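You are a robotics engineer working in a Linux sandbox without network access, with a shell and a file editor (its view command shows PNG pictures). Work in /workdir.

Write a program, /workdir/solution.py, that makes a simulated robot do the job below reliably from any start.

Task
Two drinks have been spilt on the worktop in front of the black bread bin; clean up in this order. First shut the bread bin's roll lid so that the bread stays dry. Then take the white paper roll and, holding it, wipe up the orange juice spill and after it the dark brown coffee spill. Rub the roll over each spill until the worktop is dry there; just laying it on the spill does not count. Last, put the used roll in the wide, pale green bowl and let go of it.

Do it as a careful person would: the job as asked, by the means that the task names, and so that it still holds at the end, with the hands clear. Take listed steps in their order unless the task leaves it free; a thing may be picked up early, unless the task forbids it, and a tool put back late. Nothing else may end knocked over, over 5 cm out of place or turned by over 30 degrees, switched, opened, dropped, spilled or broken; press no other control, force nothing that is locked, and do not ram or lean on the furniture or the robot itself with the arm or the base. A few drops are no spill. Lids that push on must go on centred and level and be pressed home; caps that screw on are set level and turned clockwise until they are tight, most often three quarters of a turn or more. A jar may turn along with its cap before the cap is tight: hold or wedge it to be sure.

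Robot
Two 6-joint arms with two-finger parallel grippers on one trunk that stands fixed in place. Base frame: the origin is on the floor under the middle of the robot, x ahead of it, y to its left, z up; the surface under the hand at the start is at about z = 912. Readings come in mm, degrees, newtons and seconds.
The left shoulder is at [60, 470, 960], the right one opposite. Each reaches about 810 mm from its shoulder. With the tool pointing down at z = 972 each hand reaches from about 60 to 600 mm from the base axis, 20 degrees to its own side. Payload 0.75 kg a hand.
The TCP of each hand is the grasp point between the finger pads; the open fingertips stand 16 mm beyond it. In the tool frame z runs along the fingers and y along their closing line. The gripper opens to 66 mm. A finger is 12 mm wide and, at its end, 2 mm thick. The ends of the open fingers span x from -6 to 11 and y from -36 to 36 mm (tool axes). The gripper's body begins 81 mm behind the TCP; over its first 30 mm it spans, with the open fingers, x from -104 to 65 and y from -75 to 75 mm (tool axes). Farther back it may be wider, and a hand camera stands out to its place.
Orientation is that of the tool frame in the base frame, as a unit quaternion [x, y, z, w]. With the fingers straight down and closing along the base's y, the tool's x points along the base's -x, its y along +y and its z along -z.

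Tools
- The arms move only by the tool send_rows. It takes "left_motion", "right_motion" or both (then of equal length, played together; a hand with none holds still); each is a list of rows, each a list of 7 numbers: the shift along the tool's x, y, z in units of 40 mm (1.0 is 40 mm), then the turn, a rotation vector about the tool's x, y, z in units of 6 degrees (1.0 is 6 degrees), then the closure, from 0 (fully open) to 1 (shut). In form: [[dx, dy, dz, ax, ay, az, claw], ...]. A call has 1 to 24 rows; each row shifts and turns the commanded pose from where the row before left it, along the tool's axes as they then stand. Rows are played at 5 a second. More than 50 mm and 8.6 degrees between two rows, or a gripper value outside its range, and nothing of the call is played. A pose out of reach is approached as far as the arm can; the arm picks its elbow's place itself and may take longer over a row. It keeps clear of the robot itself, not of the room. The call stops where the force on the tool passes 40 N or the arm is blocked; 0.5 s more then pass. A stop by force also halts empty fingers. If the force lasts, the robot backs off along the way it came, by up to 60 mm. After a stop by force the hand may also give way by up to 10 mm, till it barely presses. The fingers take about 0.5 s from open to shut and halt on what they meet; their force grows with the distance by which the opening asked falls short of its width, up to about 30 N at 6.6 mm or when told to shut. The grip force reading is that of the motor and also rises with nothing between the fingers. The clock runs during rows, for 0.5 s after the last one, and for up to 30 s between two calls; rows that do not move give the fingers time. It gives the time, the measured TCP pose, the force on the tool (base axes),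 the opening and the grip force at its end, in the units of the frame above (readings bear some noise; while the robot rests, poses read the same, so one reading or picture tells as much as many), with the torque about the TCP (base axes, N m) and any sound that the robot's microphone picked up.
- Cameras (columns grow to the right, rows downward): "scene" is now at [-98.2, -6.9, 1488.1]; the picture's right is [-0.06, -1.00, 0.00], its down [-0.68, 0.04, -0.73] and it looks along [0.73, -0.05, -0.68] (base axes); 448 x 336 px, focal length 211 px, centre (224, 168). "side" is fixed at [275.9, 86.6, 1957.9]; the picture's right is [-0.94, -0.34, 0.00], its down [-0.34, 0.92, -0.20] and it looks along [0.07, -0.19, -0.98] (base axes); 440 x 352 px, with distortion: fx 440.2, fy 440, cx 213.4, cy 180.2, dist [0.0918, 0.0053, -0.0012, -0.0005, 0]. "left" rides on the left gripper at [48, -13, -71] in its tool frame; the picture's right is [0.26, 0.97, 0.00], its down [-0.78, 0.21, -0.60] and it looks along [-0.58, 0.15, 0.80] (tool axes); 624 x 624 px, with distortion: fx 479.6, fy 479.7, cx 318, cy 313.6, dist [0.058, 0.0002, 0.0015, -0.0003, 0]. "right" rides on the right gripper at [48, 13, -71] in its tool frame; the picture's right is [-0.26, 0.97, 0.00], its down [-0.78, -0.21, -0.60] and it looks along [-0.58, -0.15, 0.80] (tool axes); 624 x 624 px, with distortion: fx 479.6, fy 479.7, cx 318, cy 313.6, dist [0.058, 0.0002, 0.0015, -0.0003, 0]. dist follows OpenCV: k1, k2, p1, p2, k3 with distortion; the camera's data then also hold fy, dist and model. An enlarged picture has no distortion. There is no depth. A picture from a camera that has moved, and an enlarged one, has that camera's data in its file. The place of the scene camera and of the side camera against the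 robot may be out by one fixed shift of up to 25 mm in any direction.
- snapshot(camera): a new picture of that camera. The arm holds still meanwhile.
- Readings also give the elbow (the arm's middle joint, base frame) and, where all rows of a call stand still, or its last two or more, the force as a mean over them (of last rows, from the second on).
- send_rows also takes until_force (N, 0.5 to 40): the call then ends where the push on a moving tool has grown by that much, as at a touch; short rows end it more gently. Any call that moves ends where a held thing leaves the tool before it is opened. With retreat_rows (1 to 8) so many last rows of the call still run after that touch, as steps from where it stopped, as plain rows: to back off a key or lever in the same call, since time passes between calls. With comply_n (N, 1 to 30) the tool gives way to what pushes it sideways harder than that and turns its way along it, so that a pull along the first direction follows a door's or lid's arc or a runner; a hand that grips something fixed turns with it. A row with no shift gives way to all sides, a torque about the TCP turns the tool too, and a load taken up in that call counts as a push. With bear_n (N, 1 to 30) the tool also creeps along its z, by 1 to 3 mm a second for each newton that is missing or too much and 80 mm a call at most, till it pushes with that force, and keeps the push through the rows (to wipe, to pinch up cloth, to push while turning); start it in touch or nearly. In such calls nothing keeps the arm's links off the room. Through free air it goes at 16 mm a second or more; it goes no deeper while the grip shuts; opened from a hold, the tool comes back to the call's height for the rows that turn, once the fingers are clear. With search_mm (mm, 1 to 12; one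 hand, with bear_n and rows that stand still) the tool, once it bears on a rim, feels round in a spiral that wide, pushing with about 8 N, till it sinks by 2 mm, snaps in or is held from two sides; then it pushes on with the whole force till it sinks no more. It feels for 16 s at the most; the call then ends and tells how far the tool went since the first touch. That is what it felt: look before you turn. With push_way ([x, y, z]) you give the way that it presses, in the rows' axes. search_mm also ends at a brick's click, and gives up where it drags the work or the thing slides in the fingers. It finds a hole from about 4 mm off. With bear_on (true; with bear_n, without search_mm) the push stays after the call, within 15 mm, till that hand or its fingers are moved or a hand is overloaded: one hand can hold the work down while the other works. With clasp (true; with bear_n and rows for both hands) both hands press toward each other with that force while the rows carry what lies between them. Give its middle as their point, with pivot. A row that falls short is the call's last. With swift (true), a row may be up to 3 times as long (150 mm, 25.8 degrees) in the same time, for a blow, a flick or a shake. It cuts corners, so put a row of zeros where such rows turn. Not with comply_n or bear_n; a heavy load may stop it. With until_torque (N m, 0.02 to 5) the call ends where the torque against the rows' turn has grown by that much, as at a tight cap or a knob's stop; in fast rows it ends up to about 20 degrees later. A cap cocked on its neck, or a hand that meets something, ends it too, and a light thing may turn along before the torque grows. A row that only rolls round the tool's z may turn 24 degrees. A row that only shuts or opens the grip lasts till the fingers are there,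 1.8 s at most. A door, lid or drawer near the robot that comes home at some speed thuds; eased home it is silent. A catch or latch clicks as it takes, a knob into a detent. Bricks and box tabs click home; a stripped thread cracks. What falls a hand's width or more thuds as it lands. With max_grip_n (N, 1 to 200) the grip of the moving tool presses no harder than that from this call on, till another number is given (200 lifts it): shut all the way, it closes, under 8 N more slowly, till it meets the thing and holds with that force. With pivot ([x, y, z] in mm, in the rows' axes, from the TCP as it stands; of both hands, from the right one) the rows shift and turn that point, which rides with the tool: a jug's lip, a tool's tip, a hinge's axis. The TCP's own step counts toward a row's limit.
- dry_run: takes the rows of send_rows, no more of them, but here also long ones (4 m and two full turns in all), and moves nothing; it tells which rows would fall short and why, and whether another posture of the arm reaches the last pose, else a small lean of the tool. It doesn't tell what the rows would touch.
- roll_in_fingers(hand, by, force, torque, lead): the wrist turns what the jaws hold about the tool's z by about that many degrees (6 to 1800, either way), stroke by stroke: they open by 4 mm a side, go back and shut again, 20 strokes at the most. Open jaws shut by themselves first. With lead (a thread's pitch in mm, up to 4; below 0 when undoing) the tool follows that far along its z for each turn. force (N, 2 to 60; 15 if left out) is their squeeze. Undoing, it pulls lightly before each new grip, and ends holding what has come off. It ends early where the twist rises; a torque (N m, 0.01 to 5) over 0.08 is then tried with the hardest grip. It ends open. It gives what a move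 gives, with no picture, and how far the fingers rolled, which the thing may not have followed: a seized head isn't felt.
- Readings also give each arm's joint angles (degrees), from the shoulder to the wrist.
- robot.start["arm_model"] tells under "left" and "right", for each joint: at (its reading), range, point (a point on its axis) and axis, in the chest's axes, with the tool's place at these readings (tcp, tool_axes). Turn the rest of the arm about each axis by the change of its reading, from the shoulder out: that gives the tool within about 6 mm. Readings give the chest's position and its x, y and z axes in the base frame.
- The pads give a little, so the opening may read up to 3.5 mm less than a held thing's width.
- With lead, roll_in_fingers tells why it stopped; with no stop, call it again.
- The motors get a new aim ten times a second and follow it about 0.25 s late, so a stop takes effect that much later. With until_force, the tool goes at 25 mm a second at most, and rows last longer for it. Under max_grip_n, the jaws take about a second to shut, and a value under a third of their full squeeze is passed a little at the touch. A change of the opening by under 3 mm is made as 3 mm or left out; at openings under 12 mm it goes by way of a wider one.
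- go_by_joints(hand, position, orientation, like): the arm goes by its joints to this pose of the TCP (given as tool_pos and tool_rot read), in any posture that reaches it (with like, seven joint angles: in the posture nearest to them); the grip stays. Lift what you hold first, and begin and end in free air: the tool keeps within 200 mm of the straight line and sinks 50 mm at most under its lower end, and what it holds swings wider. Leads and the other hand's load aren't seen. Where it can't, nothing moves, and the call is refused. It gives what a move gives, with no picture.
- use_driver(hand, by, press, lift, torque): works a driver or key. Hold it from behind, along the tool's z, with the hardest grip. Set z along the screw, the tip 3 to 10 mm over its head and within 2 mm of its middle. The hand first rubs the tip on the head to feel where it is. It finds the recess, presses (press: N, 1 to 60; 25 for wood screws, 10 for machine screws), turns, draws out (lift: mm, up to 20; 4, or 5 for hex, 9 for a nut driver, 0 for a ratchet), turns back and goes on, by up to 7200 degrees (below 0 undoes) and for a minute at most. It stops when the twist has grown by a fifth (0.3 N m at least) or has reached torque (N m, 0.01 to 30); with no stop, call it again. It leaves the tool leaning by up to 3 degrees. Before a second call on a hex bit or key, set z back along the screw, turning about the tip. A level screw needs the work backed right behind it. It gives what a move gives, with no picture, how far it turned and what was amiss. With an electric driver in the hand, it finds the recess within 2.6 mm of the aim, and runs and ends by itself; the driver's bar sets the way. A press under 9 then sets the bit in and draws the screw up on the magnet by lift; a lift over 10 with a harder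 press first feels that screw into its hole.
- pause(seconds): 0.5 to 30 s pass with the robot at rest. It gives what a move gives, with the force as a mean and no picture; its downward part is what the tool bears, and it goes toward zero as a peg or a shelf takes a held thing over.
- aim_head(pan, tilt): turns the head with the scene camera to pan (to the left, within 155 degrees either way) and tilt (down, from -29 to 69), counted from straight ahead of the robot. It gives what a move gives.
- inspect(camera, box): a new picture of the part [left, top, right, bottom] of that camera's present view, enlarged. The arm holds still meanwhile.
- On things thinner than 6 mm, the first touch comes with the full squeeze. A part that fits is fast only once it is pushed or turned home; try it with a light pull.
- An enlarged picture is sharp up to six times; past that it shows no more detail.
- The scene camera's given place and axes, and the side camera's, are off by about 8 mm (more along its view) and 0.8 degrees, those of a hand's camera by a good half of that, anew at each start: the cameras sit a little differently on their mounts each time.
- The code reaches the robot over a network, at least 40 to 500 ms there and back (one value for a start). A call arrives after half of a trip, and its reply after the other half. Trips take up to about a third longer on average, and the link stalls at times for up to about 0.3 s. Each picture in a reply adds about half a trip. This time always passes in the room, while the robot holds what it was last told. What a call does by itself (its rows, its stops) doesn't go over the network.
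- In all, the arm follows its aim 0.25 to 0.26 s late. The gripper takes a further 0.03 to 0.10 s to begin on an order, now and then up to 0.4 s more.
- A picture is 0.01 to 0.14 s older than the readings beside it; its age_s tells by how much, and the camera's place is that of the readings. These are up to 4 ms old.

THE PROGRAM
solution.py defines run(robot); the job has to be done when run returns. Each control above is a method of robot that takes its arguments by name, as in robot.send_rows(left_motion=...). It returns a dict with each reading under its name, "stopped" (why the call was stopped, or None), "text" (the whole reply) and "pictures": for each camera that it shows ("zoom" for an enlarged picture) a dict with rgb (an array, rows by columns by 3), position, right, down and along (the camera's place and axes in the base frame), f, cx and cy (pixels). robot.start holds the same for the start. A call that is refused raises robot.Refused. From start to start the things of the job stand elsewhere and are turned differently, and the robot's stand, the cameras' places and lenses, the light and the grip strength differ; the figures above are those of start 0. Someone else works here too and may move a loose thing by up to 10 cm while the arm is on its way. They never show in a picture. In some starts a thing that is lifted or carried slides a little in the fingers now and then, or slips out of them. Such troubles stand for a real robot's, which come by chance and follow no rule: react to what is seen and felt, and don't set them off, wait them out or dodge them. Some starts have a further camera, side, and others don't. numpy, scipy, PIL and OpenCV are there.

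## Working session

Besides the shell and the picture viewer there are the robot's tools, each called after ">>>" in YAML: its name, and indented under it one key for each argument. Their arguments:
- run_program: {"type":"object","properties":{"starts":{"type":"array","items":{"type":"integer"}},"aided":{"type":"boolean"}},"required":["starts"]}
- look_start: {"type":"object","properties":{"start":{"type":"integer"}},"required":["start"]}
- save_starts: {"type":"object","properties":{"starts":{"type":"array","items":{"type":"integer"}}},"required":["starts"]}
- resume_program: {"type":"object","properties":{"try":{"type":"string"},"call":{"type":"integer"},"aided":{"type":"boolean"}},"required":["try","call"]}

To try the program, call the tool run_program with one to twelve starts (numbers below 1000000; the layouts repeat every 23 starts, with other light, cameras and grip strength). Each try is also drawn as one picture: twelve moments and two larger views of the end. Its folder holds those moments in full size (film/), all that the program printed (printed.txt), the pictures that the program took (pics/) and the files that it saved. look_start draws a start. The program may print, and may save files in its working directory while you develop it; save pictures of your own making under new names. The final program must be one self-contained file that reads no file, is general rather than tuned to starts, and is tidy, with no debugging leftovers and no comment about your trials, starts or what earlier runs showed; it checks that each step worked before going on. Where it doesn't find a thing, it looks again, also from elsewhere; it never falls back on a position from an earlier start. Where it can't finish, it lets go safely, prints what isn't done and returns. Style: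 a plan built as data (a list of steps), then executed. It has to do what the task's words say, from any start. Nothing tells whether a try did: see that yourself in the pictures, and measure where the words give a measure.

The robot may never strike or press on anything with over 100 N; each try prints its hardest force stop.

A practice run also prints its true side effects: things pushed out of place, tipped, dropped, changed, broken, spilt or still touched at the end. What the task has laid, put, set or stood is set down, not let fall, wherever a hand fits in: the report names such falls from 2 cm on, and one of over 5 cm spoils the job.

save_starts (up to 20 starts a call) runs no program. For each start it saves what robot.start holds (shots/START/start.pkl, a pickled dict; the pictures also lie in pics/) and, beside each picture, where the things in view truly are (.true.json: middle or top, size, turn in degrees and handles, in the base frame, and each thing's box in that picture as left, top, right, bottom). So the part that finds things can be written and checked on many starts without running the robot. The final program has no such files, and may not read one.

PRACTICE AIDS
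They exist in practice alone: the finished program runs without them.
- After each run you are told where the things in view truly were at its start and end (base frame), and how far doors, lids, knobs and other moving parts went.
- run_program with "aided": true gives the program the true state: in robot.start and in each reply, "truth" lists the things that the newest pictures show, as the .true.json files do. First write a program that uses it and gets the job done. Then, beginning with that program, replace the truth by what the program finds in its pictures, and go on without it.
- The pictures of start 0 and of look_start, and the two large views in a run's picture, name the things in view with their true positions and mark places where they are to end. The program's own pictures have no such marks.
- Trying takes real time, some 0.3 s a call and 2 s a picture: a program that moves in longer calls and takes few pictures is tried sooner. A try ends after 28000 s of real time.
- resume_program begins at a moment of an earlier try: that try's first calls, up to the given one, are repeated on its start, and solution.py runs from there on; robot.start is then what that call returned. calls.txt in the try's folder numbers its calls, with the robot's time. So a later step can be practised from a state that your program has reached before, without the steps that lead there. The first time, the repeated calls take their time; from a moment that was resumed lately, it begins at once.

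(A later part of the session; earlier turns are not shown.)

View /workdir/dev/m1.png

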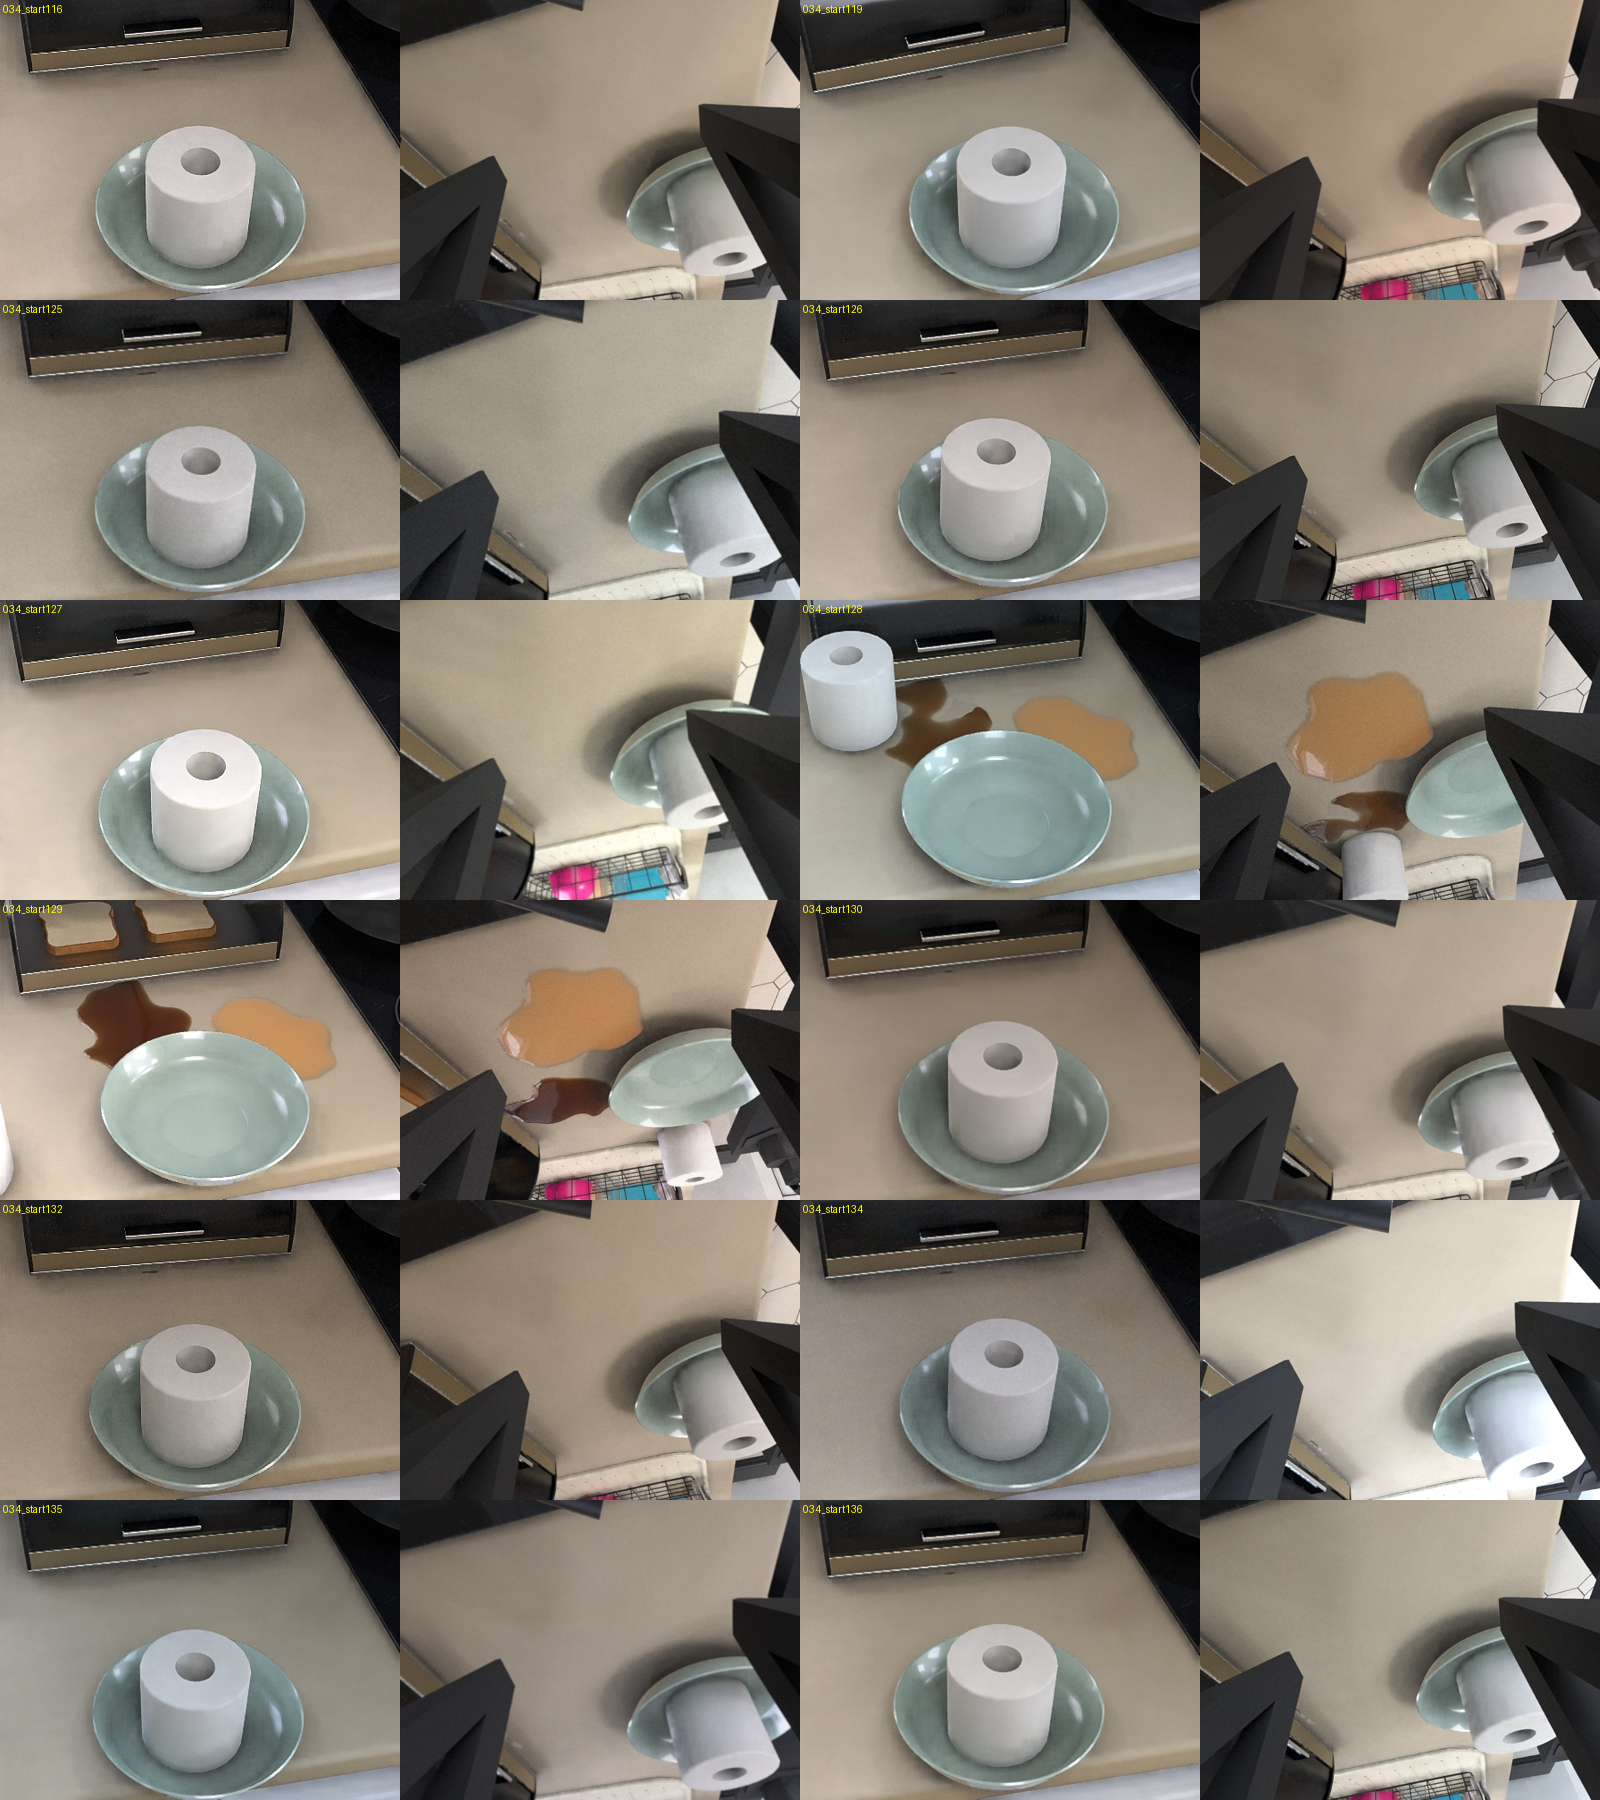

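>>> run_program:
  starts: [128,129,134,137,138,139,140,141,142,143,144,145]

```text
start 128: the program crashed; ended at 0 s after 0 calls; force stops 0; side effects: toilet roll4 was laid on the spill, not wiped over it; picture: runs/037_start128/film.png
truly, at the start (base frame, mm): bread bin roll middle [822.0, -175.0, 1076.0], turned to 48.0 degrees (shut 0.0, open 68.0); toilet roll middle [415.0, 44.0, 962.0], turned -92.0 degrees; pasta bowl4 top [390.0, -170.0, 919.0], turned 0.0 degrees; checked tea towel middle [418.0, 390.0, 982.0], its own corners [[427.0, 264.0, 931.0], [443.0, 476.0, 920.0], [399.0, 515.0, 969.0], [411.0, 284.0, 941.0]], 25% lying open; pasta bowl middle [390.0, -170.0, 935.0], turned 0.0 degrees; food tub middle [535.0, 463.0, 978.0], turned 0.0 degrees; food tub middle [535.0, 465.0, 961.0], turned 0.0 degrees; glass middle [588.0, 303.0, 978.0], turned 0.0 degrees; washing machine power button middle [299.0, -289.0, 776.0], slid to -0.0 (shut 0.0, open 2.0); dish rack middle [627.0, 395.0, 976.0], turned 0.0 degrees; washing machine start button middle [299.0, -344.0, 776.0], slid to -0.0 (shut 0.0, open 2.0); washing machine program dial middle [291.0, -66.0, 776.0], turned to -0.0 degrees (shut 0.0, open 315.0); mixing bowl middle [700.0, 467.0, 983.0], turned 0.0 degrees
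truly, at the end (base frame, mm): bread bin roll middle [822.0, -175.0, 1076.0], turned to 48.0 degrees (shut 0.0, open 68.0); toilet roll middle [415.0, 44.0, 962.0], turned -92.0 degrees; pasta bowl4 top [390.0, -170.0, 919.0], turned 0.0 degrees; checked tea towel middle [418.0, 390.0, 982.0], its own corners [[427.0, 264.0, 931.0], [443.0, 476.0, 920.0], [399.0, 515.0, 969.0], [411.0, 284.0, 941.0]], 25% lying open; pasta bowl middle [390.0, -170.0, 935.0], turned 0.0 degrees; food tub middle [535.0, 463.0, 978.0], turned 0.0 degrees; food tub middle [535.0, 465.0, 961.0], turned 0.0 degrees; glass middle [588.0, 303.0, 978.0], turned 0.0 degrees; washing machine power button middle [299.0, -289.0, 776.0], slid to -0.0 (shut 0.0, open 2.0); dish rack middle [627.0, 395.0, 976.0], turned 0.0 degrees; washing machine start button middle [299.0, -344.0, 776.0], slid to -0.0 (shut 0.0, open 2.0); washing machine program dial middle [291.0, -66.0, 776.0], turned to -0.0 degrees (shut 0.0, open 315.0); mixing bowl middle [700.0, 467.0, 983.0], turned 0.0 degrees
truly, parts that move: bread bin roll turns from 0 (shut) to 68 (open) degrees: 48 at the start, 48 to 48 on the way, 48 at the end; washing machine power button slides from 0 (shut) to 2 (open) mm: -0 at the start, -0 to -0 on the way, -0 at the end; washing machine start button slides from 0 (shut) to 2 (open) mm: -0 at the start, -0 to -0 on the way, -0 at the end; washing machine program dial turns from 0 (shut) to 315 (open) degrees: -0 at the start, -0 to -0 on the way, -0 at the end
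Traceback (most recent call last):
  File "solution.py", line 1242, in run
    r = _Robot(robot); _run(r)
                       ~~~~^^^
  File "solution.py", line 1167, in run
    job = Job(robot)
  File "solution.py", line 1238, in _init2
    def _init2(self, robot): _init(self, robot); _S['job'] = self
                             ~~~~~^^^^^^^^^^^^^
  File "solution.py", line 740, in __init__
    self.left, self.right = Arm(robot, "left"), Arm(robot, "right")
                            ~~~^^^^^^^^^^^^^^^
  File "solution.py", line 447, in __init__
    self.place_camera(robot.start["pictures"][name])
    ~~~~~~~~~~~~~~~~~^^^^^^^^^^^^^^^^^^^^^^^^^^^^^^^
  File "solution.py", line 547, in place_camera
    shift, rating = fit_fingers(View(picture), self.tcp, self.axes, self.gap)
                    ~~~~~~~~~~~^^^^^^^^^^^^^^^^^^^^^^^^^^^^^^^^^^^^^^^^^^^^^^
  File "solution.py", line 1223, in g
    r = f(*a, **k); j = _S['job']; s = j.scene
                                       ^^^^^^^
AttributeError: 'NoneType' object has no attribute 'scene'

start 129: the program crashed; ended at 0 s after 0 calls; force stops 0; side effects: toilet roll4 was laid on the spill, not wiped over it; picture: runs/037_start129/film.png
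truly, at the start (base frame, mm): bread bin roll middle [822.0, -175.0, 1076.0], turned to 48.0 degrees (shut 0.0, open 68.0); toilet roll middle [382.0, 80.0, 962.0], turned -7.0 degrees; pasta bowl4 top [390.0, -170.0, 919.0], turned 0.0 degrees; checked tea towel middle [418.0, 390.0, 982.0], its own corners [[427.0, 264.0, 931.0], [443.0, 476.0, 920.0], [399.0, 515.0, 969.0], [411.0, 284.0, 941.0]], 25% lying open; pasta bowl middle [390.0, -170.0, 935.0], turned 0.0 degrees; food tub middle [535.0, 463.0, 978.0], turned 0.0 degrees; food tub middle [535.0, 465.0, 961.0], turned 0.0 degrees; glass middle [588.0, 303.0, 978.0], turned 0.0 degrees; dish rack middle [627.0, 395.0, 976.0], turned 0.0 degrees; washing machine power button middle [299.0, -289.0, 776.0], slid to -0.0 (shut 0.0, open 2.0); washing machine program dial middle [291.0, -66.0, 776.0], turned to -0.0 degrees (shut 0.0, open 315.0); washing machine start button middle [299.0, -344.0, 776.0], slid to -0.0 (shut 0.0, open 2.0); mixing bowl middle [700.0, 467.0, 983.0], turned 0.0 degrees
truly, at the end (base frame, mm): bread bin roll middle [822.0, -175.0, 1076.0], turned to 48.0 degrees (shut 0.0, open 68.0); toilet roll middle [382.0, 80.0, 962.0], turned -7.0 degrees; pasta bowl4 top [390.0, -170.0, 919.0], turned 0.0 degrees; checked tea towel middle [418.0, 390.0, 982.0], its own corners [[427.0, 264.0, 931.0], [443.0, 476.0, 920.0], [399.0, 515.0, 969.0], [411.0, 284.0, 941.0]], 25% lying open; pasta bowl middle [390.0, -170.0, 935.0], turned 0.0 degrees; food tub middle [535.0, 463.0, 978.0], turned 0.0 degrees; food tub middle [535.0, 465.0, 961.0], turned 0.0 degrees; glass middle [588.0, 303.0, 978.0], turned 0.0 degrees; dish rack middle [627.0, 395.0, 976.0], turned 0.0 degrees;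 washing machine power button middle [299.0, -289.0, 776.0], slid to -0.0 (shut 0.0, open 2.0); washing machine program dial middle [291.0, -66.0, 776.0], turned to -0.0 degrees (shut 0.0, open 315.0); washing machine start button middle [299.0, -344.0, 776.0], slid to -0.0 (shut 0.0, open 2.0); mixing bowl middle [700.0, 467.0, 983.0], turned 0.0 degrees
truly, parts that move: bread bin roll turns from 0 (shut) to 68 (open) degrees: 48 at the start, 48 to 48 on the way, 48 at the end; washing machine power button slides from 0 (shut) to 2 (open) mm: -0 at the start, -0 to -0 on the way, -0 at the end; washing machine program dial turns from 0 (shut) to 315 (open) degrees: -0 at the start, -0 to -0 on the way, -0 at the end; washing machine start button slides from 0 (shut) to 2 (open) mm: -0 at the start, -0 to -0 on the way, -0 at the end
Traceback (most recent call last):
  File "solution.py", line 1242, in run
    r = _Robot(robot); _run(r)
                       ~~~~^^^
  File "solution.py", line 1167, in run
    job = Job(robot)
  File "solution.py", line 1238, in _init2
    def _init2(self, robot): _init(self, robot); _S['job'] = self
                             ~~~~~^^^^^^^^^^^^^
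  File "solution.py", line 740, in __init__
    self.left, self.right = Arm(robot, "left"), Arm(robot, "right")
                            ~~~^^^^^^^^^^^^^^^
  File "solution.py", line 447, in __init__
    self.place_camera(robot.start["pictures"][name])
    ~~~~~~~~~~~~~~~~~^^^^^^^^^^^^^^^^^^^^^^^^^^^^^^^
  File "solution.py", line 547, in place_camera
    shift, rating = fit_fingers(View(picture), self.tcp, self.axes, self.gap)
                    ~~~~~~~~~~~^^^^^^^^^^^^^^^^^^^^^^^^^^^^^^^^^^^^^^^^^^^^^^
  File "solution.py", line 1223, in g
    r = f(*a, **k); j = _S['job']; s = j.scene
                                       ^^^^^^^
AttributeError: 'NoneType' object has no attribute 'scene'

start 134: the program crashed; ended at 0 s after 0 calls; force stops 0; side effects: toilet roll4 was laid on the spill, not wiped over it; picture: runs/037_start134/film.png
truly, at the start (base frame, mm): bread bin roll middle [822.0, -175.0, 1076.0], turned to 48.0 degrees (shut 0.0, open 68.0); toilet roll middle [504.0, 30.0, 962.0], turned -169.0 degrees; pasta bowl4 top [390.0, -170.0, 919.0], turned 0.0 degrees; checked tea towel middle [418.0, 390.0, 982.0], its own corners [[427.0, 264.0, 931.0], [443.0, 476.0, 920.0], [399.0, 515.0, 969.0], [411.0, 284.0, 941.0]], 25% lying open; pasta bowl middle [390.0, -170.0, 935.0], turned 0.0 degrees; food tub middle [535.0, 463.0, 978.0], turned 0.0 degrees; food tub middle [535.0, 465.0, 961.0], turned 0.0 degrees; glass middle [588.0, 303.0, 978.0], turned 0.0 degrees; washing machine power button middle [299.0, -289.0, 776.0], slid to -0.0 (shut 0.0, open 2.0); dish rack middle [627.0, 395.0, 976.0], turned 0.0 degrees; washing machine program dial middle [291.0, -66.0, 776.0], turned to -0.0 degrees (shut 0.0, open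 315.0); washing machine start button middle [299.0, -344.0, 776.0], slid to -0.0 (shut 0.0, open 2.0); mixing bowl middle [700.0, 467.0, 983.0], turned 0.0 degrees
truly, at the end (base frame, mm): bread bin roll middle [822.0, -175.0, 1076.0], turned to 48.0 degrees (shut 0.0, open 68.0); toilet roll middle [504.0, 30.0, 962.0], turned -169.0 degrees; pasta bowl4 top [390.0, -170.0, 919.0], turned 0.0 degrees; checked tea towel middle [418.0, 390.0, 982.0], its own corners [[427.0, 264.0, 931.0], [443.0, 476.0, 920.0], [399.0, 515.0, 969.0], [411.0, 284.0, 941.0]], 25% lying open; pasta bowl middle [390.0, -170.0, 935.0], turned 0.0 degrees; food tub middle [535.0, 463.0, 978.0], turned 0.0 degrees; food tub middle [535.0, 465.0, 961.0], turned 0.0 degrees; glass middle [588.0, 303.0, 978.0], turned 0.0 degrees; washing machine power button middle [299.0, -289.0, 776.0], slid to -0.0 (shut 0.0, open 2.0); dish rack middle [627.0, 395.0, 976.0], turned 0.0 degrees; washing machine program dial middle [291.0, -66.0, 776.0], turned to -0.0 degrees (shut 0.0, open 315.0); washing machine start button middle [299.0, -344.0, 776.0], slid to -0.0 (shut 0.0, open 2.0); mixing bowl middle [700.0, 467.0, 983.0], turned 0.0 degrees
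truly, parts that move: bread bin roll turns from 0 (shut) to 68 (open) degrees: 48 at the start, 48 to 48 on the way, 48 at the end; washing machine power button slides from 0 (shut) to 2 (open) mm: -0 at the start, -0 to -0 on the way, -0 at the end; washing machine program dial turns from 0 (shut) to 315 (open) degrees: -0 at the start, -0 to -0 on the way, -0 at the end; washing machine start button slides from 0 (shut) to 2 (open) mm: -0 at the start, -0 to -0 on the way, -0 at the end
Traceback (most recent call last):
  File "solution.py", line 1242, in run
    r = _Robot(robot); _run(r)
                       ~~~~^^^
  File "solution.py", line 1167, in run
    job = Job(robot)
  File "solution.py", line 1238, in _init2
    def _init2(self, robot): _init(self, robot); _S['job'] = self
                             ~~~~~^^^^^^^^^^^^^
  File "solution.py", line 740, in __init__
    self.left, self.right = Arm(robot, "left"), Arm(robot, "right")
                            ~~~^^^^^^^^^^^^^^^
  File "solution.py", line 447, in __init__
    self.place_camera(robot.start["pictures"][name])
    ~~~~~~~~~~~~~~~~~^^^^^^^^^^^^^^^^^^^^^^^^^^^^^^^
  File "solution.py", line 547, in place_camera
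    shift, rating = fit_fingers(View(picture), self.tcp, self.axes, self.gap)
                    ~~~~~~~~~~~^^^^^^^^^^^^^^^^^^^^^^^^^^^^^^^^^^^^^^^^^^^^^^
  File "solution.py", line 1223, in g
    r = f(*a, **k); j = _S['job']; s = j.scene
                                       ^^^^^^^
AttributeError: 'NoneType' object has no attribute 'scene'

start 137: the program crashed; ended at 0 s after 0 calls; force stops 0; side effects: toilet roll4 was laid on the spill, not wiped over it; picture: runs/037_start137/film.png
truly, at the start (base frame, mm): bread bin roll middle [772.0, -175.0, 1076.0], turned to 48.0 degrees (shut 0.0, open 68.0); toilet roll middle [384.0, 41.0, 962.0], turned -29.0 degrees; pasta bowl4 top [348.0, -163.0, 919.0], turned 93.0 degrees; checked tea towel middle [368.0, 390.0, 982.0], its own corners [[377.0, 264.0, 931.0], [393.0, 476.0, 920.0], [349.0, 515.0, 969.0], [361.0, 284.0, 941.0]], 25% lying open; pasta bowl middle [348.0, -163.0, 935.0], turned 93.0 degrees; food tub middle [485.0, 463.0, 978.0], turned 0.0 degrees; food tub middle [485.0, 465.0, 961.0], turned 0.0 degrees; glass middle [538.0, 303.0, 978.0], turned 0.0 degrees; dish rack middle [577.0, 395.0, 976.0], turned 0.0 degrees; mixing bowl middle [650.0, 467.0, 983.0], turned 0.0 degrees; washing machine power button middle [249.0, -289.0, 776.0], slid to -0.0 (shut 0.0, open 2.0); dish brush middle [677.0, 645.0, 1030.0], turned 1.0 degrees; washing machine start button middle [249.0, -344.0, 776.0], slid to -0.0 (shut 0.0, open 2.0); bowl middle [650.0, 322.0, 964.0], turned 0.0 degrees; washing machine program dial middle [241.0, -66.0, 776.0], turned to -0.0 degrees (shut 0.0, open 315.0)
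truly, at the end (base frame, mm): bread bin roll middle [772.0, -175.0, 1076.0], turned to 48.0 degrees (shut 0.0, open 68.0); toilet roll middle [384.0, 41.0, 962.0], turned -29.0 degrees; pasta bowl4 top [348.0, -163.0, 919.0], turned 93.0 degrees; checked tea towel middle [368.0, 390.0, 982.0], its own corners [[377.0, 264.0, 931.0], [393.0, 476.0, 920.0], [349.0, 515.0, 969.0], [361.0, 284.0, 941.0]], 25% lying open; pasta bowl middle [348.0, -163.0, 935.0], turned 93.0 degrees; food tub middle [485.0, 463.0, 978.0], turned 0.0 degrees; food tub middle [485.0, 465.0, 961.0], turned 0.0 degrees; glass middle [538.0, 303.0, 978.0], turned 0.0 degrees; dish rack middle [577.0, 395.0, 976.0], turned 0.0 degrees; mixing bowl middle [650.0, 467.0, 983.0], turned 0.0 degrees; washing machine power button middle [249.0, -289.0, 776.0], slid to -0.0 (shut 0.0, open 2.0); dish brush middle [677.0, 645.0, 1030.0], turned 1.0 degrees; washing machine start button middle [249.0, -344.0, 776.0], slid to -0.0 (shut 0.0, open 2.0); bowl middle [650.0, 322.0, 964.0], turned 0.0 degrees; washing machine program dial middle [241.0, -66.0, 776.0], turned to -0.0 degrees (shut 0.0, open 315.0)
truly, parts that move: bread bin roll turns from 0 (shut) to 68 (open) degrees: 48 at the start, 48 to 48 on the way, 48 at the end; washing machine power button slides from 0 (shut) to 2 (open) mm: -0 at the start, -0 to -0 on the way, -0 at the end; washing machine start button slides from 0 (shut) to 2 (open) mm: -0 at the start, -0 to -0 on the way, -0 at the end; washing machine program dial turns from 0 (shut) to 315 (open) degrees: -0 at the start, -0 to -0 on the way, -0 at the end
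Traceback (most recent call last):
  File "solution.py", line 1242, in run
    r = _Robot(robot); _run(r)
                       ~~~~^^^
  File "solution.py", line 1167, in run
    job = Job(robot)
  File "solution.py", line 1238, in _init2
    def _init2(self, robot): _init(self, robot); _S['job'] = self
                             ~~~~~^^^^^^^^^^^^^
  File "solution.py", line 740, in __init__
    self.left, self.right = Arm(robot, "left"), Arm(robot, "right")
                            ~~~^^^^^^^^^^^^^^^
  File "solution.py", line 447, in __init__
    self.place_camera(robot.start["pictures"][name])
    ~~~~~~~~~~~~~~~~~^^^^^^^^^^^^^^^^^^^^^^^^^^^^^^^
  File "solution.py", line 547, in place_camera
    shift, rating = fit_fingers(View(picture), self.tcp, self.axes, self.gap)
                    ~~~~~~~~~~~^^^^^^^^^^^^^^^^^^^^^^^^^^^^^^^^^^^^^^^^^^^^^^
  File "solution.py", line 1223, in g
    r = f(*a, **k); j = _S['job']; s = j.scene
                                       ^^^^^^^
AttributeError: 'NoneType' object has no attribute 'scene'

start 138: the program crashed; ended at 0 s after 0 calls; force stops 0; side effects: toilet roll4 was laid on the spill, not wiped over it; picture: runs/037_start138/film.png
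truly, at the start (base frame, mm): bread bin roll middle [772.0, -175.0, 1076.0], turned to 48.0 degrees (shut 0.0, open 68.0); toilet roll middle [354.0, 58.0, 962.0], turned -164.0 degrees; pasta bowl4 top [340.0, -170.0, 919.0], turned 0.0 degrees; checked tea towel middle [368.0, 390.0, 982.0], its own corners [[377.0, 264.0, 931.0], [393.0, 476.0, 920.0], [349.0, 515.0, 969.0], [361.0, 284.0, 941.0]], 25% lying open; pasta bowl middle [340.0, -170.0, 935.0], turned 0.0 degrees; food tub middle [485.0, 463.0, 978.0], turned 0.0 degrees; food tub middle [485.0, 465.0, 961.0], turned 0.0 degrees; glass middle [538.0, 303.0, 978.0], turned 0.0 degrees; dish rack middle [577.0, 395.0, 976.0], turned 0.0 degrees; mixing bowl middle [650.0, 467.0, 983.0], turned 0.0 degrees; washing machine power button middle [249.0, -289.0, 776.0], slid to -0.0 (shut 0.0, open 2.0); dish brush middle [677.0, 645.0, 1030.0], turned 1.0 degrees; washing machine start button middle [249.0, -344.0, 776.0], slid to -0.0 (shut 0.0, open 2.0); bowl middle [650.0, 322.0, 964.0], turned 0.0 degrees; washing machine program dial middle [241.0, -66.0, 776.0], turned to -0.0 degrees (shut 0.0, open 315.0)
truly, at the end (base frame, mm): bread bin roll middle [772.0, -175.0, 1076.0], turned to 48.0 degrees (shut 0.0, open 68.0); toilet roll middle [354.0, 58.0, 962.0], turned -164.0 degrees; pasta bowl4 top [340.0, -170.0, 919.0], turned 0.0 degrees; checked tea towel middle [368.0, 390.0, 982.0], its own corners [[377.0, 264.0, 931.0], [393.0, 476.0, 920.0], [349.0, 515.0, 969.0], [361.0, 284.0, 941.0]], 25% lying open; pasta bowl middle [340.0, -170.0, 935.0], turned 0.0 degrees; food tub middle [485.0, 463.0, 978.0], turned 0.0 degrees; food tub middle [485.0, 465.0, 961.0], turned 0.0 degrees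; glass middle [538.0, 303.0, 978.0], turned 0.0 degrees; dish rack middle [577.0, 395.0, 976.0], turned 0.0 degrees; mixing bowl middle [650.0, 467.0, 983.0], turned 0.0 degrees; washing machine power button middle [249.0, -289.0, 776.0], slid to -0.0 (shut 0.0, open 2.0); dish brush middle [677.0, 645.0, 1030.0], turned 1.0 degrees; washing machine start button middle [249.0, -344.0, 776.0], slid to -0.0 (shut 0.0, open 2.0); bowl middle [650.0, 322.0, 964.0], turned 0.0 degrees; washing machine program dial middle [241.0, -66.0, 776.0], turned to -0.0 degrees (shut 0.0, open 315.0)
truly, parts that move: bread bin roll turns from 0 (shut) to 68 (open) degrees: 48 at the start, 48 to 48 on the way, 48 at the end; washing machine power button slides from 0 (shut) to 2 (open) mm: -0 at the start, -0 to -0 on the way, -0 at the end; washing machine start button slides from 0 (shut) to 2 (open) mm: -0 at the start, -0 to -0 on the way, -0 at the end; washing machine program dial turns from 0 (shut) to 315 (open) degrees: -0 at the start, -0 to -0 on the way, -0 at the end
Traceback (most recent call last):
  File "solution.py", line 1242, in run
    r = _Robot(robot); _run(r)
                       ~~~~^^^
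  File "solution.py", line 1167, in run
    job = Job(robot)
  File "solution.py", line 1238, in _init2
    def _init2(self, robot): _init(self, robot); _S['job'] = self
                             ~~~~~^^^^^^^^^^^^^
  File "solution.py", line 740, in __init__
    self.left, self.right = Arm(robot, "left"), Arm(robot, "right")
                            ~~~^^^^^^^^^^^^^^^
  File "solution.py", line 447, in __init__
    self.place_camera(robot.start["pictures"][name])
    ~~~~~~~~~~~~~~~~~^^^^^^^^^^^^^^^^^^^^^^^^^^^^^^^
  File "solution.py", line 547, in place_camera
    shift, rating = fit_fingers(View(picture), self.tcp, self.axes, self.gap)
                    ~~~~~~~~~~~^^^^^^^^^^^^^^^^^^^^^^^^^^^^^^^^^^^^^^^^^^^^^^
  File "solution.py", line 1223, in g
    r = f(*a, **k); j = _S['job']; s = j.scene
                                       ^^^^^^^
AttributeError: 'NoneType' object has no attribute 'scene'

start 139: the program crashed; ended at 0 s after 0 calls; force stops 0; side effects: toilet roll4 was laid on the spill, not wiped over it; picture: runs/037_start139/film.png
truly, at the start (base frame, mm): bread bin roll middle [822.0, -175.0, 1076.0], turned to 48.0 degrees (shut 0.0, open 68.0); toilet roll middle [410.0, 20.0, 962.0], turned -6.0 degrees; pasta bowl4 top [390.0, -170.0, 919.0], turned 0.0 degrees; checked tea towel middle [418.0, 390.0, 982.0], its own corners [[427.0, 264.0, 931.0], [443.0, 476.0, 920.0], [399.0, 515.0, 969.0], [411.0, 284.0, 941.0]], 25% lying open; pasta bowl middle [390.0, -170.0, 935.0], turned 0.0 degrees; food tub middle [535.0, 463.0, 978.0], turned 0.0 degrees; food tub middle [535.0, 465.0, 961.0], turned 0.0 degrees; glass middle [588.0, 303.0, 978.0], turned 0.0 degrees; washing machine power button middle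 [299.0, -289.0, 776.0], slid to -0.0 (shut 0.0, open 2.0); dish rack middle [627.0, 395.0, 976.0], turned 0.0 degrees; washing machine program dial middle [291.0, -66.0, 776.0], turned to -0.0 degrees (shut 0.0, open 315.0); washing machine start button middle [299.0, -344.0, 776.0], slid to -0.0 (shut 0.0, open 2.0); mixing bowl middle [700.0, 467.0, 983.0], turned 0.0 degrees
truly, at the end (base frame, mm): bread bin roll middle [822.0, -175.0, 1076.0], turned to 48.0 degrees (shut 0.0, open 68.0); toilet roll middle [410.0, 20.0, 962.0], turned -6.0 degrees; pasta bowl4 top [390.0, -170.0, 919.0], turned 0.0 degrees; checked tea towel middle [418.0, 390.0, 982.0], its own corners [[427.0, 264.0, 931.0], [443.0, 476.0, 920.0], [399.0, 515.0, 969.0], [411.0, 284.0, 941.0]], 25% lying open; pasta bowl middle [390.0, -170.0, 935.0], turned 0.0 degrees; food tub middle [535.0, 463.0, 978.0], turned 0.0 degrees; food tub middle [535.0, 465.0, 961.0], turned 0.0 degrees; glass middle [588.0, 303.0, 978.0], turned 0.0 degrees; washing machine power button middle [299.0, -289.0, 776.0], slid to -0.0 (shut 0.0, open 2.0); dish rack middle [627.0, 395.0, 976.0], turned 0.0 degrees; washing machine program dial middle [291.0, -66.0, 776.0], turned to -0.0 degrees (shut 0.0, open 315.0); washing machine start button middle [299.0, -344.0, 776.0], slid to -0.0 (shut 0.0, open 2.0); mixing bowl middle [700.0, 467.0, 983.0], turned 0.0 degrees
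truly, parts that move: bread bin roll turns from 0 (shut) to 68 (open) degrees: 48 at the start, 48 to 48 on the way, 48 at the end; washing machine power button slides from 0 (shut) to 2 (open) mm: -0 at the start, -0 to -0 on the way, -0 at the end; washing machine program dial turns from 0 (shut) to 315 (open) degrees: -0 at the start, -0 to -0 on the way, -0 at the end; washing machine start button slides from 0 (shut) to 2 (open) mm: -0 at the start, -0 to -0 on the way, -0 at the end
Traceback (most recent call last):
  File "solution.py", line 1242, in run
    r = _Robot(robot); _run(r)
                       ~~~~^^^
  File "solution.py", line 1167, in run
    job = Job(robot)
  File "solution.py", line 1238, in _init2
    def _init2(self, robot): _init(self, robot); _S['job'] = self
                             ~~~~~^^^^^^^^^^^^^
  File "solution.py", line 740, in __init__
    self.left, self.right = Arm(robot, "left"), Arm(robot, "right")
                            ~~~^^^^^^^^^^^^^^^
  File "solution.py", line 447, in __init__
    self.place_camera(robot.start["pictures"][name])
    ~~~~~~~~~~~~~~~~~^^^^^^^^^^^^^^^^^^^^^^^^^^^^^^^
  File "solution.py", line 547, in place_camera
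    shift, rating = fit_fingers(View(picture), self.tcp, self.axes, self.gap)
                    ~~~~~~~~~~~^^^^^^^^^^^^^^^^^^^^^^^^^^^^^^^^^^^^^^^^^^^^^^
  File "solution.py", line 1223, in g
    r = f(*a, **k); j = _S['job']; s = j.scene
                                       ^^^^^^^
AttributeError: 'NoneType' object has no attribute 'scene'

start 140: the program crashed; ended at 0 s after 0 calls; force stops 0; side effects: toilet roll4 was laid on the spill, not wiped over it; picture: runs/037_start140/film.png
truly, at the start (base frame, mm): bread bin roll middle [822.0, -175.0, 1076.0], turned to 48.0 degrees (shut 0.0, open 68.0); toilet roll middle [366.0, 52.0, 962.0], turned 174.0 degrees; pasta bowl4 top [397.0, -162.0, 919.0], turned 83.0 degrees; checked tea towel middle [418.0, 390.0, 982.0], its own corners [[427.0, 264.0, 931.0], [443.0, 476.0, 920.0], [399.0, 515.0, 969.0], [411.0, 284.0, 941.0]], 25% lying open; pasta bowl middle [397.0, -162.0, 935.0], turned 83.0 degrees; food tub middle [535.0, 463.0, 978.0], turned 0.0 degrees; food tub middle [535.0, 465.0, 961.0], turned 0.0 degrees; glass middle [588.0, 303.0, 978.0], turned 0.0 degrees; washing machine power button middle [299.0, -289.0, 776.0], slid to -0.0 (shut 0.0, open 2.0); dish rack middle [627.0, 395.0, 976.0], turned 0.0 degrees; washing machine start button middle [299.0, -344.0, 776.0], slid to -0.0 (shut 0.0, open 2.0); washing machine program dial middle [291.0, -66.0, 776.0], turned to -0.0 degrees (shut 0.0, open 315.0); mixing bowl middle [700.0, 467.0, 983.0], turned 0.0 degrees
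truly, at the end (base frame, mm): bread bin roll middle [822.0, -175.0, 1076.0], turned to 48.0 degrees (shut 0.0, open 68.0); toilet roll middle [366.0, 52.0, 962.0], turned 174.0 degrees; pasta bowl4 top [397.0, -162.0, 919.0], turned 83.0 degrees; checked tea towel middle [418.0, 390.0, 982.0], its own corners [[427.0, 264.0, 931.0], [443.0, 476.0, 920.0], [399.0, 515.0, 969.0], [411.0, 284.0, 941.0]], 25% lying open; pasta bowl middle [397.0, -162.0, 935.0], turned 83.0 degrees; food tub middle [535.0, 463.0, 978.0], turned 0.0 degrees; food tub middle [535.0, 465.0, 961.0], turned 0.0 degrees; glass middle [588.0, 303.0, 978.0], turned 0.0 degrees; washing machine power button middle [299.0, -289.0, 776.0], slid to -0.0 (shut 0.0, open 2.0); dish rack middle [627.0, 395.0, 976.0], turned 0.0 degrees; washing machine start button middle [299.0, -344.0, 776.0], slid to -0.0 (shut 0.0, open 2.0); washing machine program dial middle [291.0, -66.0, 776.0], turned to -0.0 degrees (shut 0.0, open 315.0); mixing bowl middle [700.0, 467.0, 983.0], turned 0.0 degrees
truly, parts that move: bread bin roll turns from 0 (shut) to 68 (open) degrees: 48 at the start, 48 to 48 on the way, 48 at the end; washing machine power button slides from 0 (shut) to 2 (open) mm: -0 at the start, -0 to -0 on the way, -0 at the end; washing machine start button slides from 0 (shut) to 2 (open) mm: -0 at the start, -0 to -0 on the way, -0 at the end; washing machine program dial turns from 0 (shut) to 315 (open) degrees: -0 at the start, -0 to -0 on the way, -0 at the end
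Traceback (most recent call last):
  File "solution.py", line 1242, in run
    r = _Robot(robot); _run(r)
                       ~~~~^^^
  File "solution.py", line 1167, in run
    job = Job(robot)
  File "solution.py", line 1238, in _init2
    def _init2(self, robot): _init(self, robot); _S['job'] = self
                             ~~~~~^^^^^^^^^^^^^
  File "solution.py", line 740, in __init__
    self.left, self.right = Arm(robot, "left"), Arm(robot, "right")
                            ~~~^^^^^^^^^^^^^^^
  File "solution.py", line 447, in __init__
    self.place_camera(robot.start["pictures"][name])
    ~~~~~~~~~~~~~~~~~^^^^^^^^^^^^^^^^^^^^^^^^^^^^^^^
  File "solution.py", line 547, in place_camera
    shift, rating = fit_fingers(View(picture), self.tcp, self.axes, self.gap)
                    ~~~~~~~~~~~^^^^^^^^^^^^^^^^^^^^^^^^^^^^^^^^^^^^^^^^^^^^^^
  File "solution.py", line 1223, in g
    r = f(*a, **k); j = _S['job']; s = j.scene
                                       ^^^^^^^
AttributeError: 'NoneType' object has no attribute 'scene'

start 141: the program crashed; ended at 0 s after 0 calls; force stops 0; side effects: toilet roll4 was laid on the spill, not wiped over it; picture: runs/037_start141/film.png
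truly, at the start (base frame, mm): bread bin roll middle [822.0, -175.0, 1076.0], turned to 48.0 degrees (shut 0.0, open 68.0); toilet roll middle [482.0, 41.0, 962.0], turned 45.0 degrees; pasta bowl4 top [390.0, -170.0, 919.0], turned 0.0 degrees; checked tea towel middle [418.0, 390.0, 982.0], its own corners [[427.0, 264.0, 931.0], [443.0, 476.0, 920.0], [399.0, 515.0, 969.0], [411.0, 284.0, 941.0]], 25% lying open; pasta bowl middle [390.0, -170.0, 935.0], turned 0.0 degrees; food tub middle [535.0, 463.0, 978.0], turned 0.0 degrees; food tub middle [535.0, 465.0, 961.0], turned 0.0 degrees; glass middle [588.0, 303.0, 978.0], turned 0.0 degrees; washing machine power button middle [299.0, -289.0, 776.0], slid to -0.0 (shut 0.0, open 2.0); dish rack middle [627.0, 395.0, 976.0], turned 0.0 degrees; washing machine start button middle [299.0, -344.0, 776.0], slid to -0.0 (shut 0.0, open 2.0); washing machine program dial middle [291.0, -66.0, 776.0], turned to -0.0 degrees (shut 0.0, open 315.0); mixing bowl middle [700.0, 467.0, 983.0], turned 0.0 degrees
truly, at the end (base frame, mm): bread bin roll middle [822.0, -175.0, 1076.0], turned to 48.0 degrees (shut 0.0, open 68.0); toilet roll middle [482.0, 41.0, 962.0], turned 45.0 degrees; pasta bowl4 top [390.0, -170.0, 919.0], turned 0.0 degrees; checked tea towel middle [418.0, 390.0, 982.0], its own corners [[427.0, 264.0, 931.0], [443.0, 476.0, 920.0], [399.0, 515.0, 969.0], [411.0, 284.0, 941.0]], 25% lying open; pasta bowl middle [390.0, -170.0, 935.0], turned 0.0 degrees; food tub middle [535.0, 463.0, 978.0], turned 0.0 degrees; food tub middle [535.0, 465.0, 961.0], turned 0.0 degrees; glass middle [588.0, 303.0, 978.0], turned 0.0 degrees; washing machine power button middle [299.0, -289.0, 776.0],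 slid to -0.0 (shut 0.0, open 2.0); dish rack middle [627.0, 395.0, 976.0], turned 0.0 degrees; washing machine start button middle [299.0, -344.0, 776.0], slid to -0.0 (shut 0.0, open 2.0); washing machine program dial middle [291.0, -66.0, 776.0], turned to -0.0 degrees (shut 0.0, open 315.0); mixing bowl middle [700.0, 467.0, 983.0], turned 0.0 degrees
truly, parts that move: bread bin roll turns from 0 (shut) to 68 (open) degrees: 48 at the start, 48 to 48 on the way, 48 at the end; washing machine power button slides from 0 (shut) to 2 (open) mm: -0 at the start, -0 to -0 on the way, -0 at the end; washing machine start button slides from 0 (shut) to 2 (open) mm: -0 at the start, -0 to -0 on the way, -0 at the end; washing machine program dial turns from 0 (shut) to 315 (open) degrees: -0 at the start, -0 to -0 on the way, -0 at the end
Traceback (most recent call last):
  File "solution.py", line 1242, in run
    r = _Robot(robot); _run(r)
                       ~~~~^^^
  File "solution.py", line 1167, in run
    job = Job(robot)
  File "solution.py", line 1238, in _init2
    def _init2(self, robot): _init(self, robot); _S['job'] = self
                             ~~~~~^^^^^^^^^^^^^
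  File "solution.py", line 740, in __init__
    self.left, self.right = Arm(robot, "left"), Arm(robot, "right")
                            ~~~^^^^^^^^^^^^^^^
  File "solution.py", line 447, in __init__
    self.place_camera(robot.start["pictures"][name])
    ~~~~~~~~~~~~~~~~~^^^^^^^^^^^^^^^^^^^^^^^^^^^^^^^
  File "solution.py", line 547, in place_camera
    shift, rating = fit_fingers(View(picture), self.tcp, self.axes, self.gap)
                    ~~~~~~~~~~~^^^^^^^^^^^^^^^^^^^^^^^^^^^^^^^^^^^^^^^^^^^^^^
  File "solution.py", line 1223, in g
    r = f(*a, **k); j = _S['job']; s = j.scene
                                       ^^^^^^^
AttributeError: 'NoneType' object has no attribute 'scene'

start 142: the program crashed; ended at 0 s after 0 calls; force stops 0; side effects: toilet roll4 was laid on the spill, not wiped over it; picture: runs/037_start142/film.png
truly, at the start (base frame, mm): bread bin roll middle [772.0, -225.0, 1076.0], turned to 48.0 degrees (shut 0.0, open 68.0); toilet roll middle [394.0, -9.0, 962.0], turned 149.0 degrees; pasta bowl4 top [340.0, -220.0, 919.0], turned 0.0 degrees; checked tea towel middle [368.0, 340.0, 982.0], its own corners [[377.0, 214.0, 931.0], [393.0, 426.0, 920.0], [349.0, 465.0, 969.0], [361.0, 234.0, 941.0]], 25% lying open; pasta bowl middle [340.0, -220.0, 935.0], turned 0.0 degrees; food tub middle [485.0, 413.0, 978.0], turned 0.0 degrees; food tub middle [485.0, 415.0, 961.0], turned 0.0 degrees; glass middle [538.0, 253.0, 978.0], turned 0.0 degrees; dish rack middle [577.0, 345.0, 976.0], turned 0.0 degrees; dish brush middle [677.0, 595.0, 1030.0], turned 1.0 degrees; mixing bowl middle [650.0, 417.0, 983.0], turned 0.0 degrees; washing machine program dial middle [241.0, -116.0, 776.0], turned to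 -0.0 degrees (shut 0.0, open 315.0); washing machine power button middle [249.0, -339.0, 776.0], slid to -0.0 (shut 0.0, open 2.0); bottle brush middle [720.0, 553.0, 1032.0], turned 0.0 degrees; washing machine start button middle [249.0, -394.0, 776.0], slid to -0.0 (shut 0.0, open 2.0)
truly, at the end (base frame, mm): bread bin roll middle [772.0, -225.0, 1076.0], turned to 48.0 degrees (shut 0.0, open 68.0); toilet roll middle [394.0, -9.0, 962.0], turned 149.0 degrees; pasta bowl4 top [340.0, -220.0, 919.0], turned 0.0 degrees; checked tea towel middle [368.0, 340.0, 982.0], its own corners [[377.0, 214.0, 931.0], [393.0, 426.0, 920.0], [349.0, 465.0, 969.0], [361.0, 234.0, 941.0]], 25% lying open; pasta bowl middle [340.0, -220.0, 935.0], turned 0.0 degrees; food tub middle [485.0, 413.0, 978.0], turned 0.0 degrees; food tub middle [485.0, 415.0, 961.0], turned 0.0 degrees; glass middle [538.0, 253.0, 978.0], turned 0.0 degrees; dish rack middle [577.0, 345.0, 976.0], turned 0.0 degrees; dish brush middle [677.0, 595.0, 1030.0], turned 1.0 degrees; mixing bowl middle [650.0, 417.0, 983.0], turned 0.0 degrees; washing machine program dial middle [241.0, -116.0, 776.0], turned to -0.0 degrees (shut 0.0, open 315.0); washing machine power button middle [249.0, -339.0, 776.0], slid to -0.0 (shut 0.0, open 2.0); bottle brush middle [720.0, 553.0, 1032.0], turned 0.0 degrees; washing machine start button middle [249.0, -394.0, 776.0], slid to -0.0 (shut 0.0, open 2.0)
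truly, parts that move: bread bin roll turns from 0 (shut) to 68 (open) degrees: 48 at the start, 48 to 48 on the way, 48 at the end; washing machine program dial turns from 0 (shut) to 315 (open) degrees: -0 at the start, -0 to -0 on the way, -0 at the end; washing machine power button slides from 0 (shut) to 2 (open) mm: -0 at the start, -0 to -0 on the way, -0 at the end; washing machine start button slides from 0 (shut) to 2 (open) mm: -0 at the start, -0 to -0 on the way, -0 at the end
Traceback (most recent call last):
  File "solution.py", line 1242, in run
    r = _Robot(robot); _run(r)
                       ~~~~^^^
  File "solution.py", line 1167, in run
    job = Job(robot)
  File "solution.py", line 1238, in _init2
    def _init2(self, robot): _init(self, robot); _S['job'] = self
                             ~~~~~^^^^^^^^^^^^^
  File "solution.py", line 740, in __init__
    self.left, self.right = Arm(robot, "left"), Arm(robot, "right")
                            ~~~^^^^^^^^^^^^^^^
  File "solution.py", line 447, in __init__
    self.place_camera(robot.start["pictures"][name])
    ~~~~~~~~~~~~~~~~~^^^^^^^^^^^^^^^^^^^^^^^^^^^^^^^
  File "solution.py", line 547, in place_camera
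    shift, rating = fit_fingers(View(picture), self.tcp, self.axes, self.gap)
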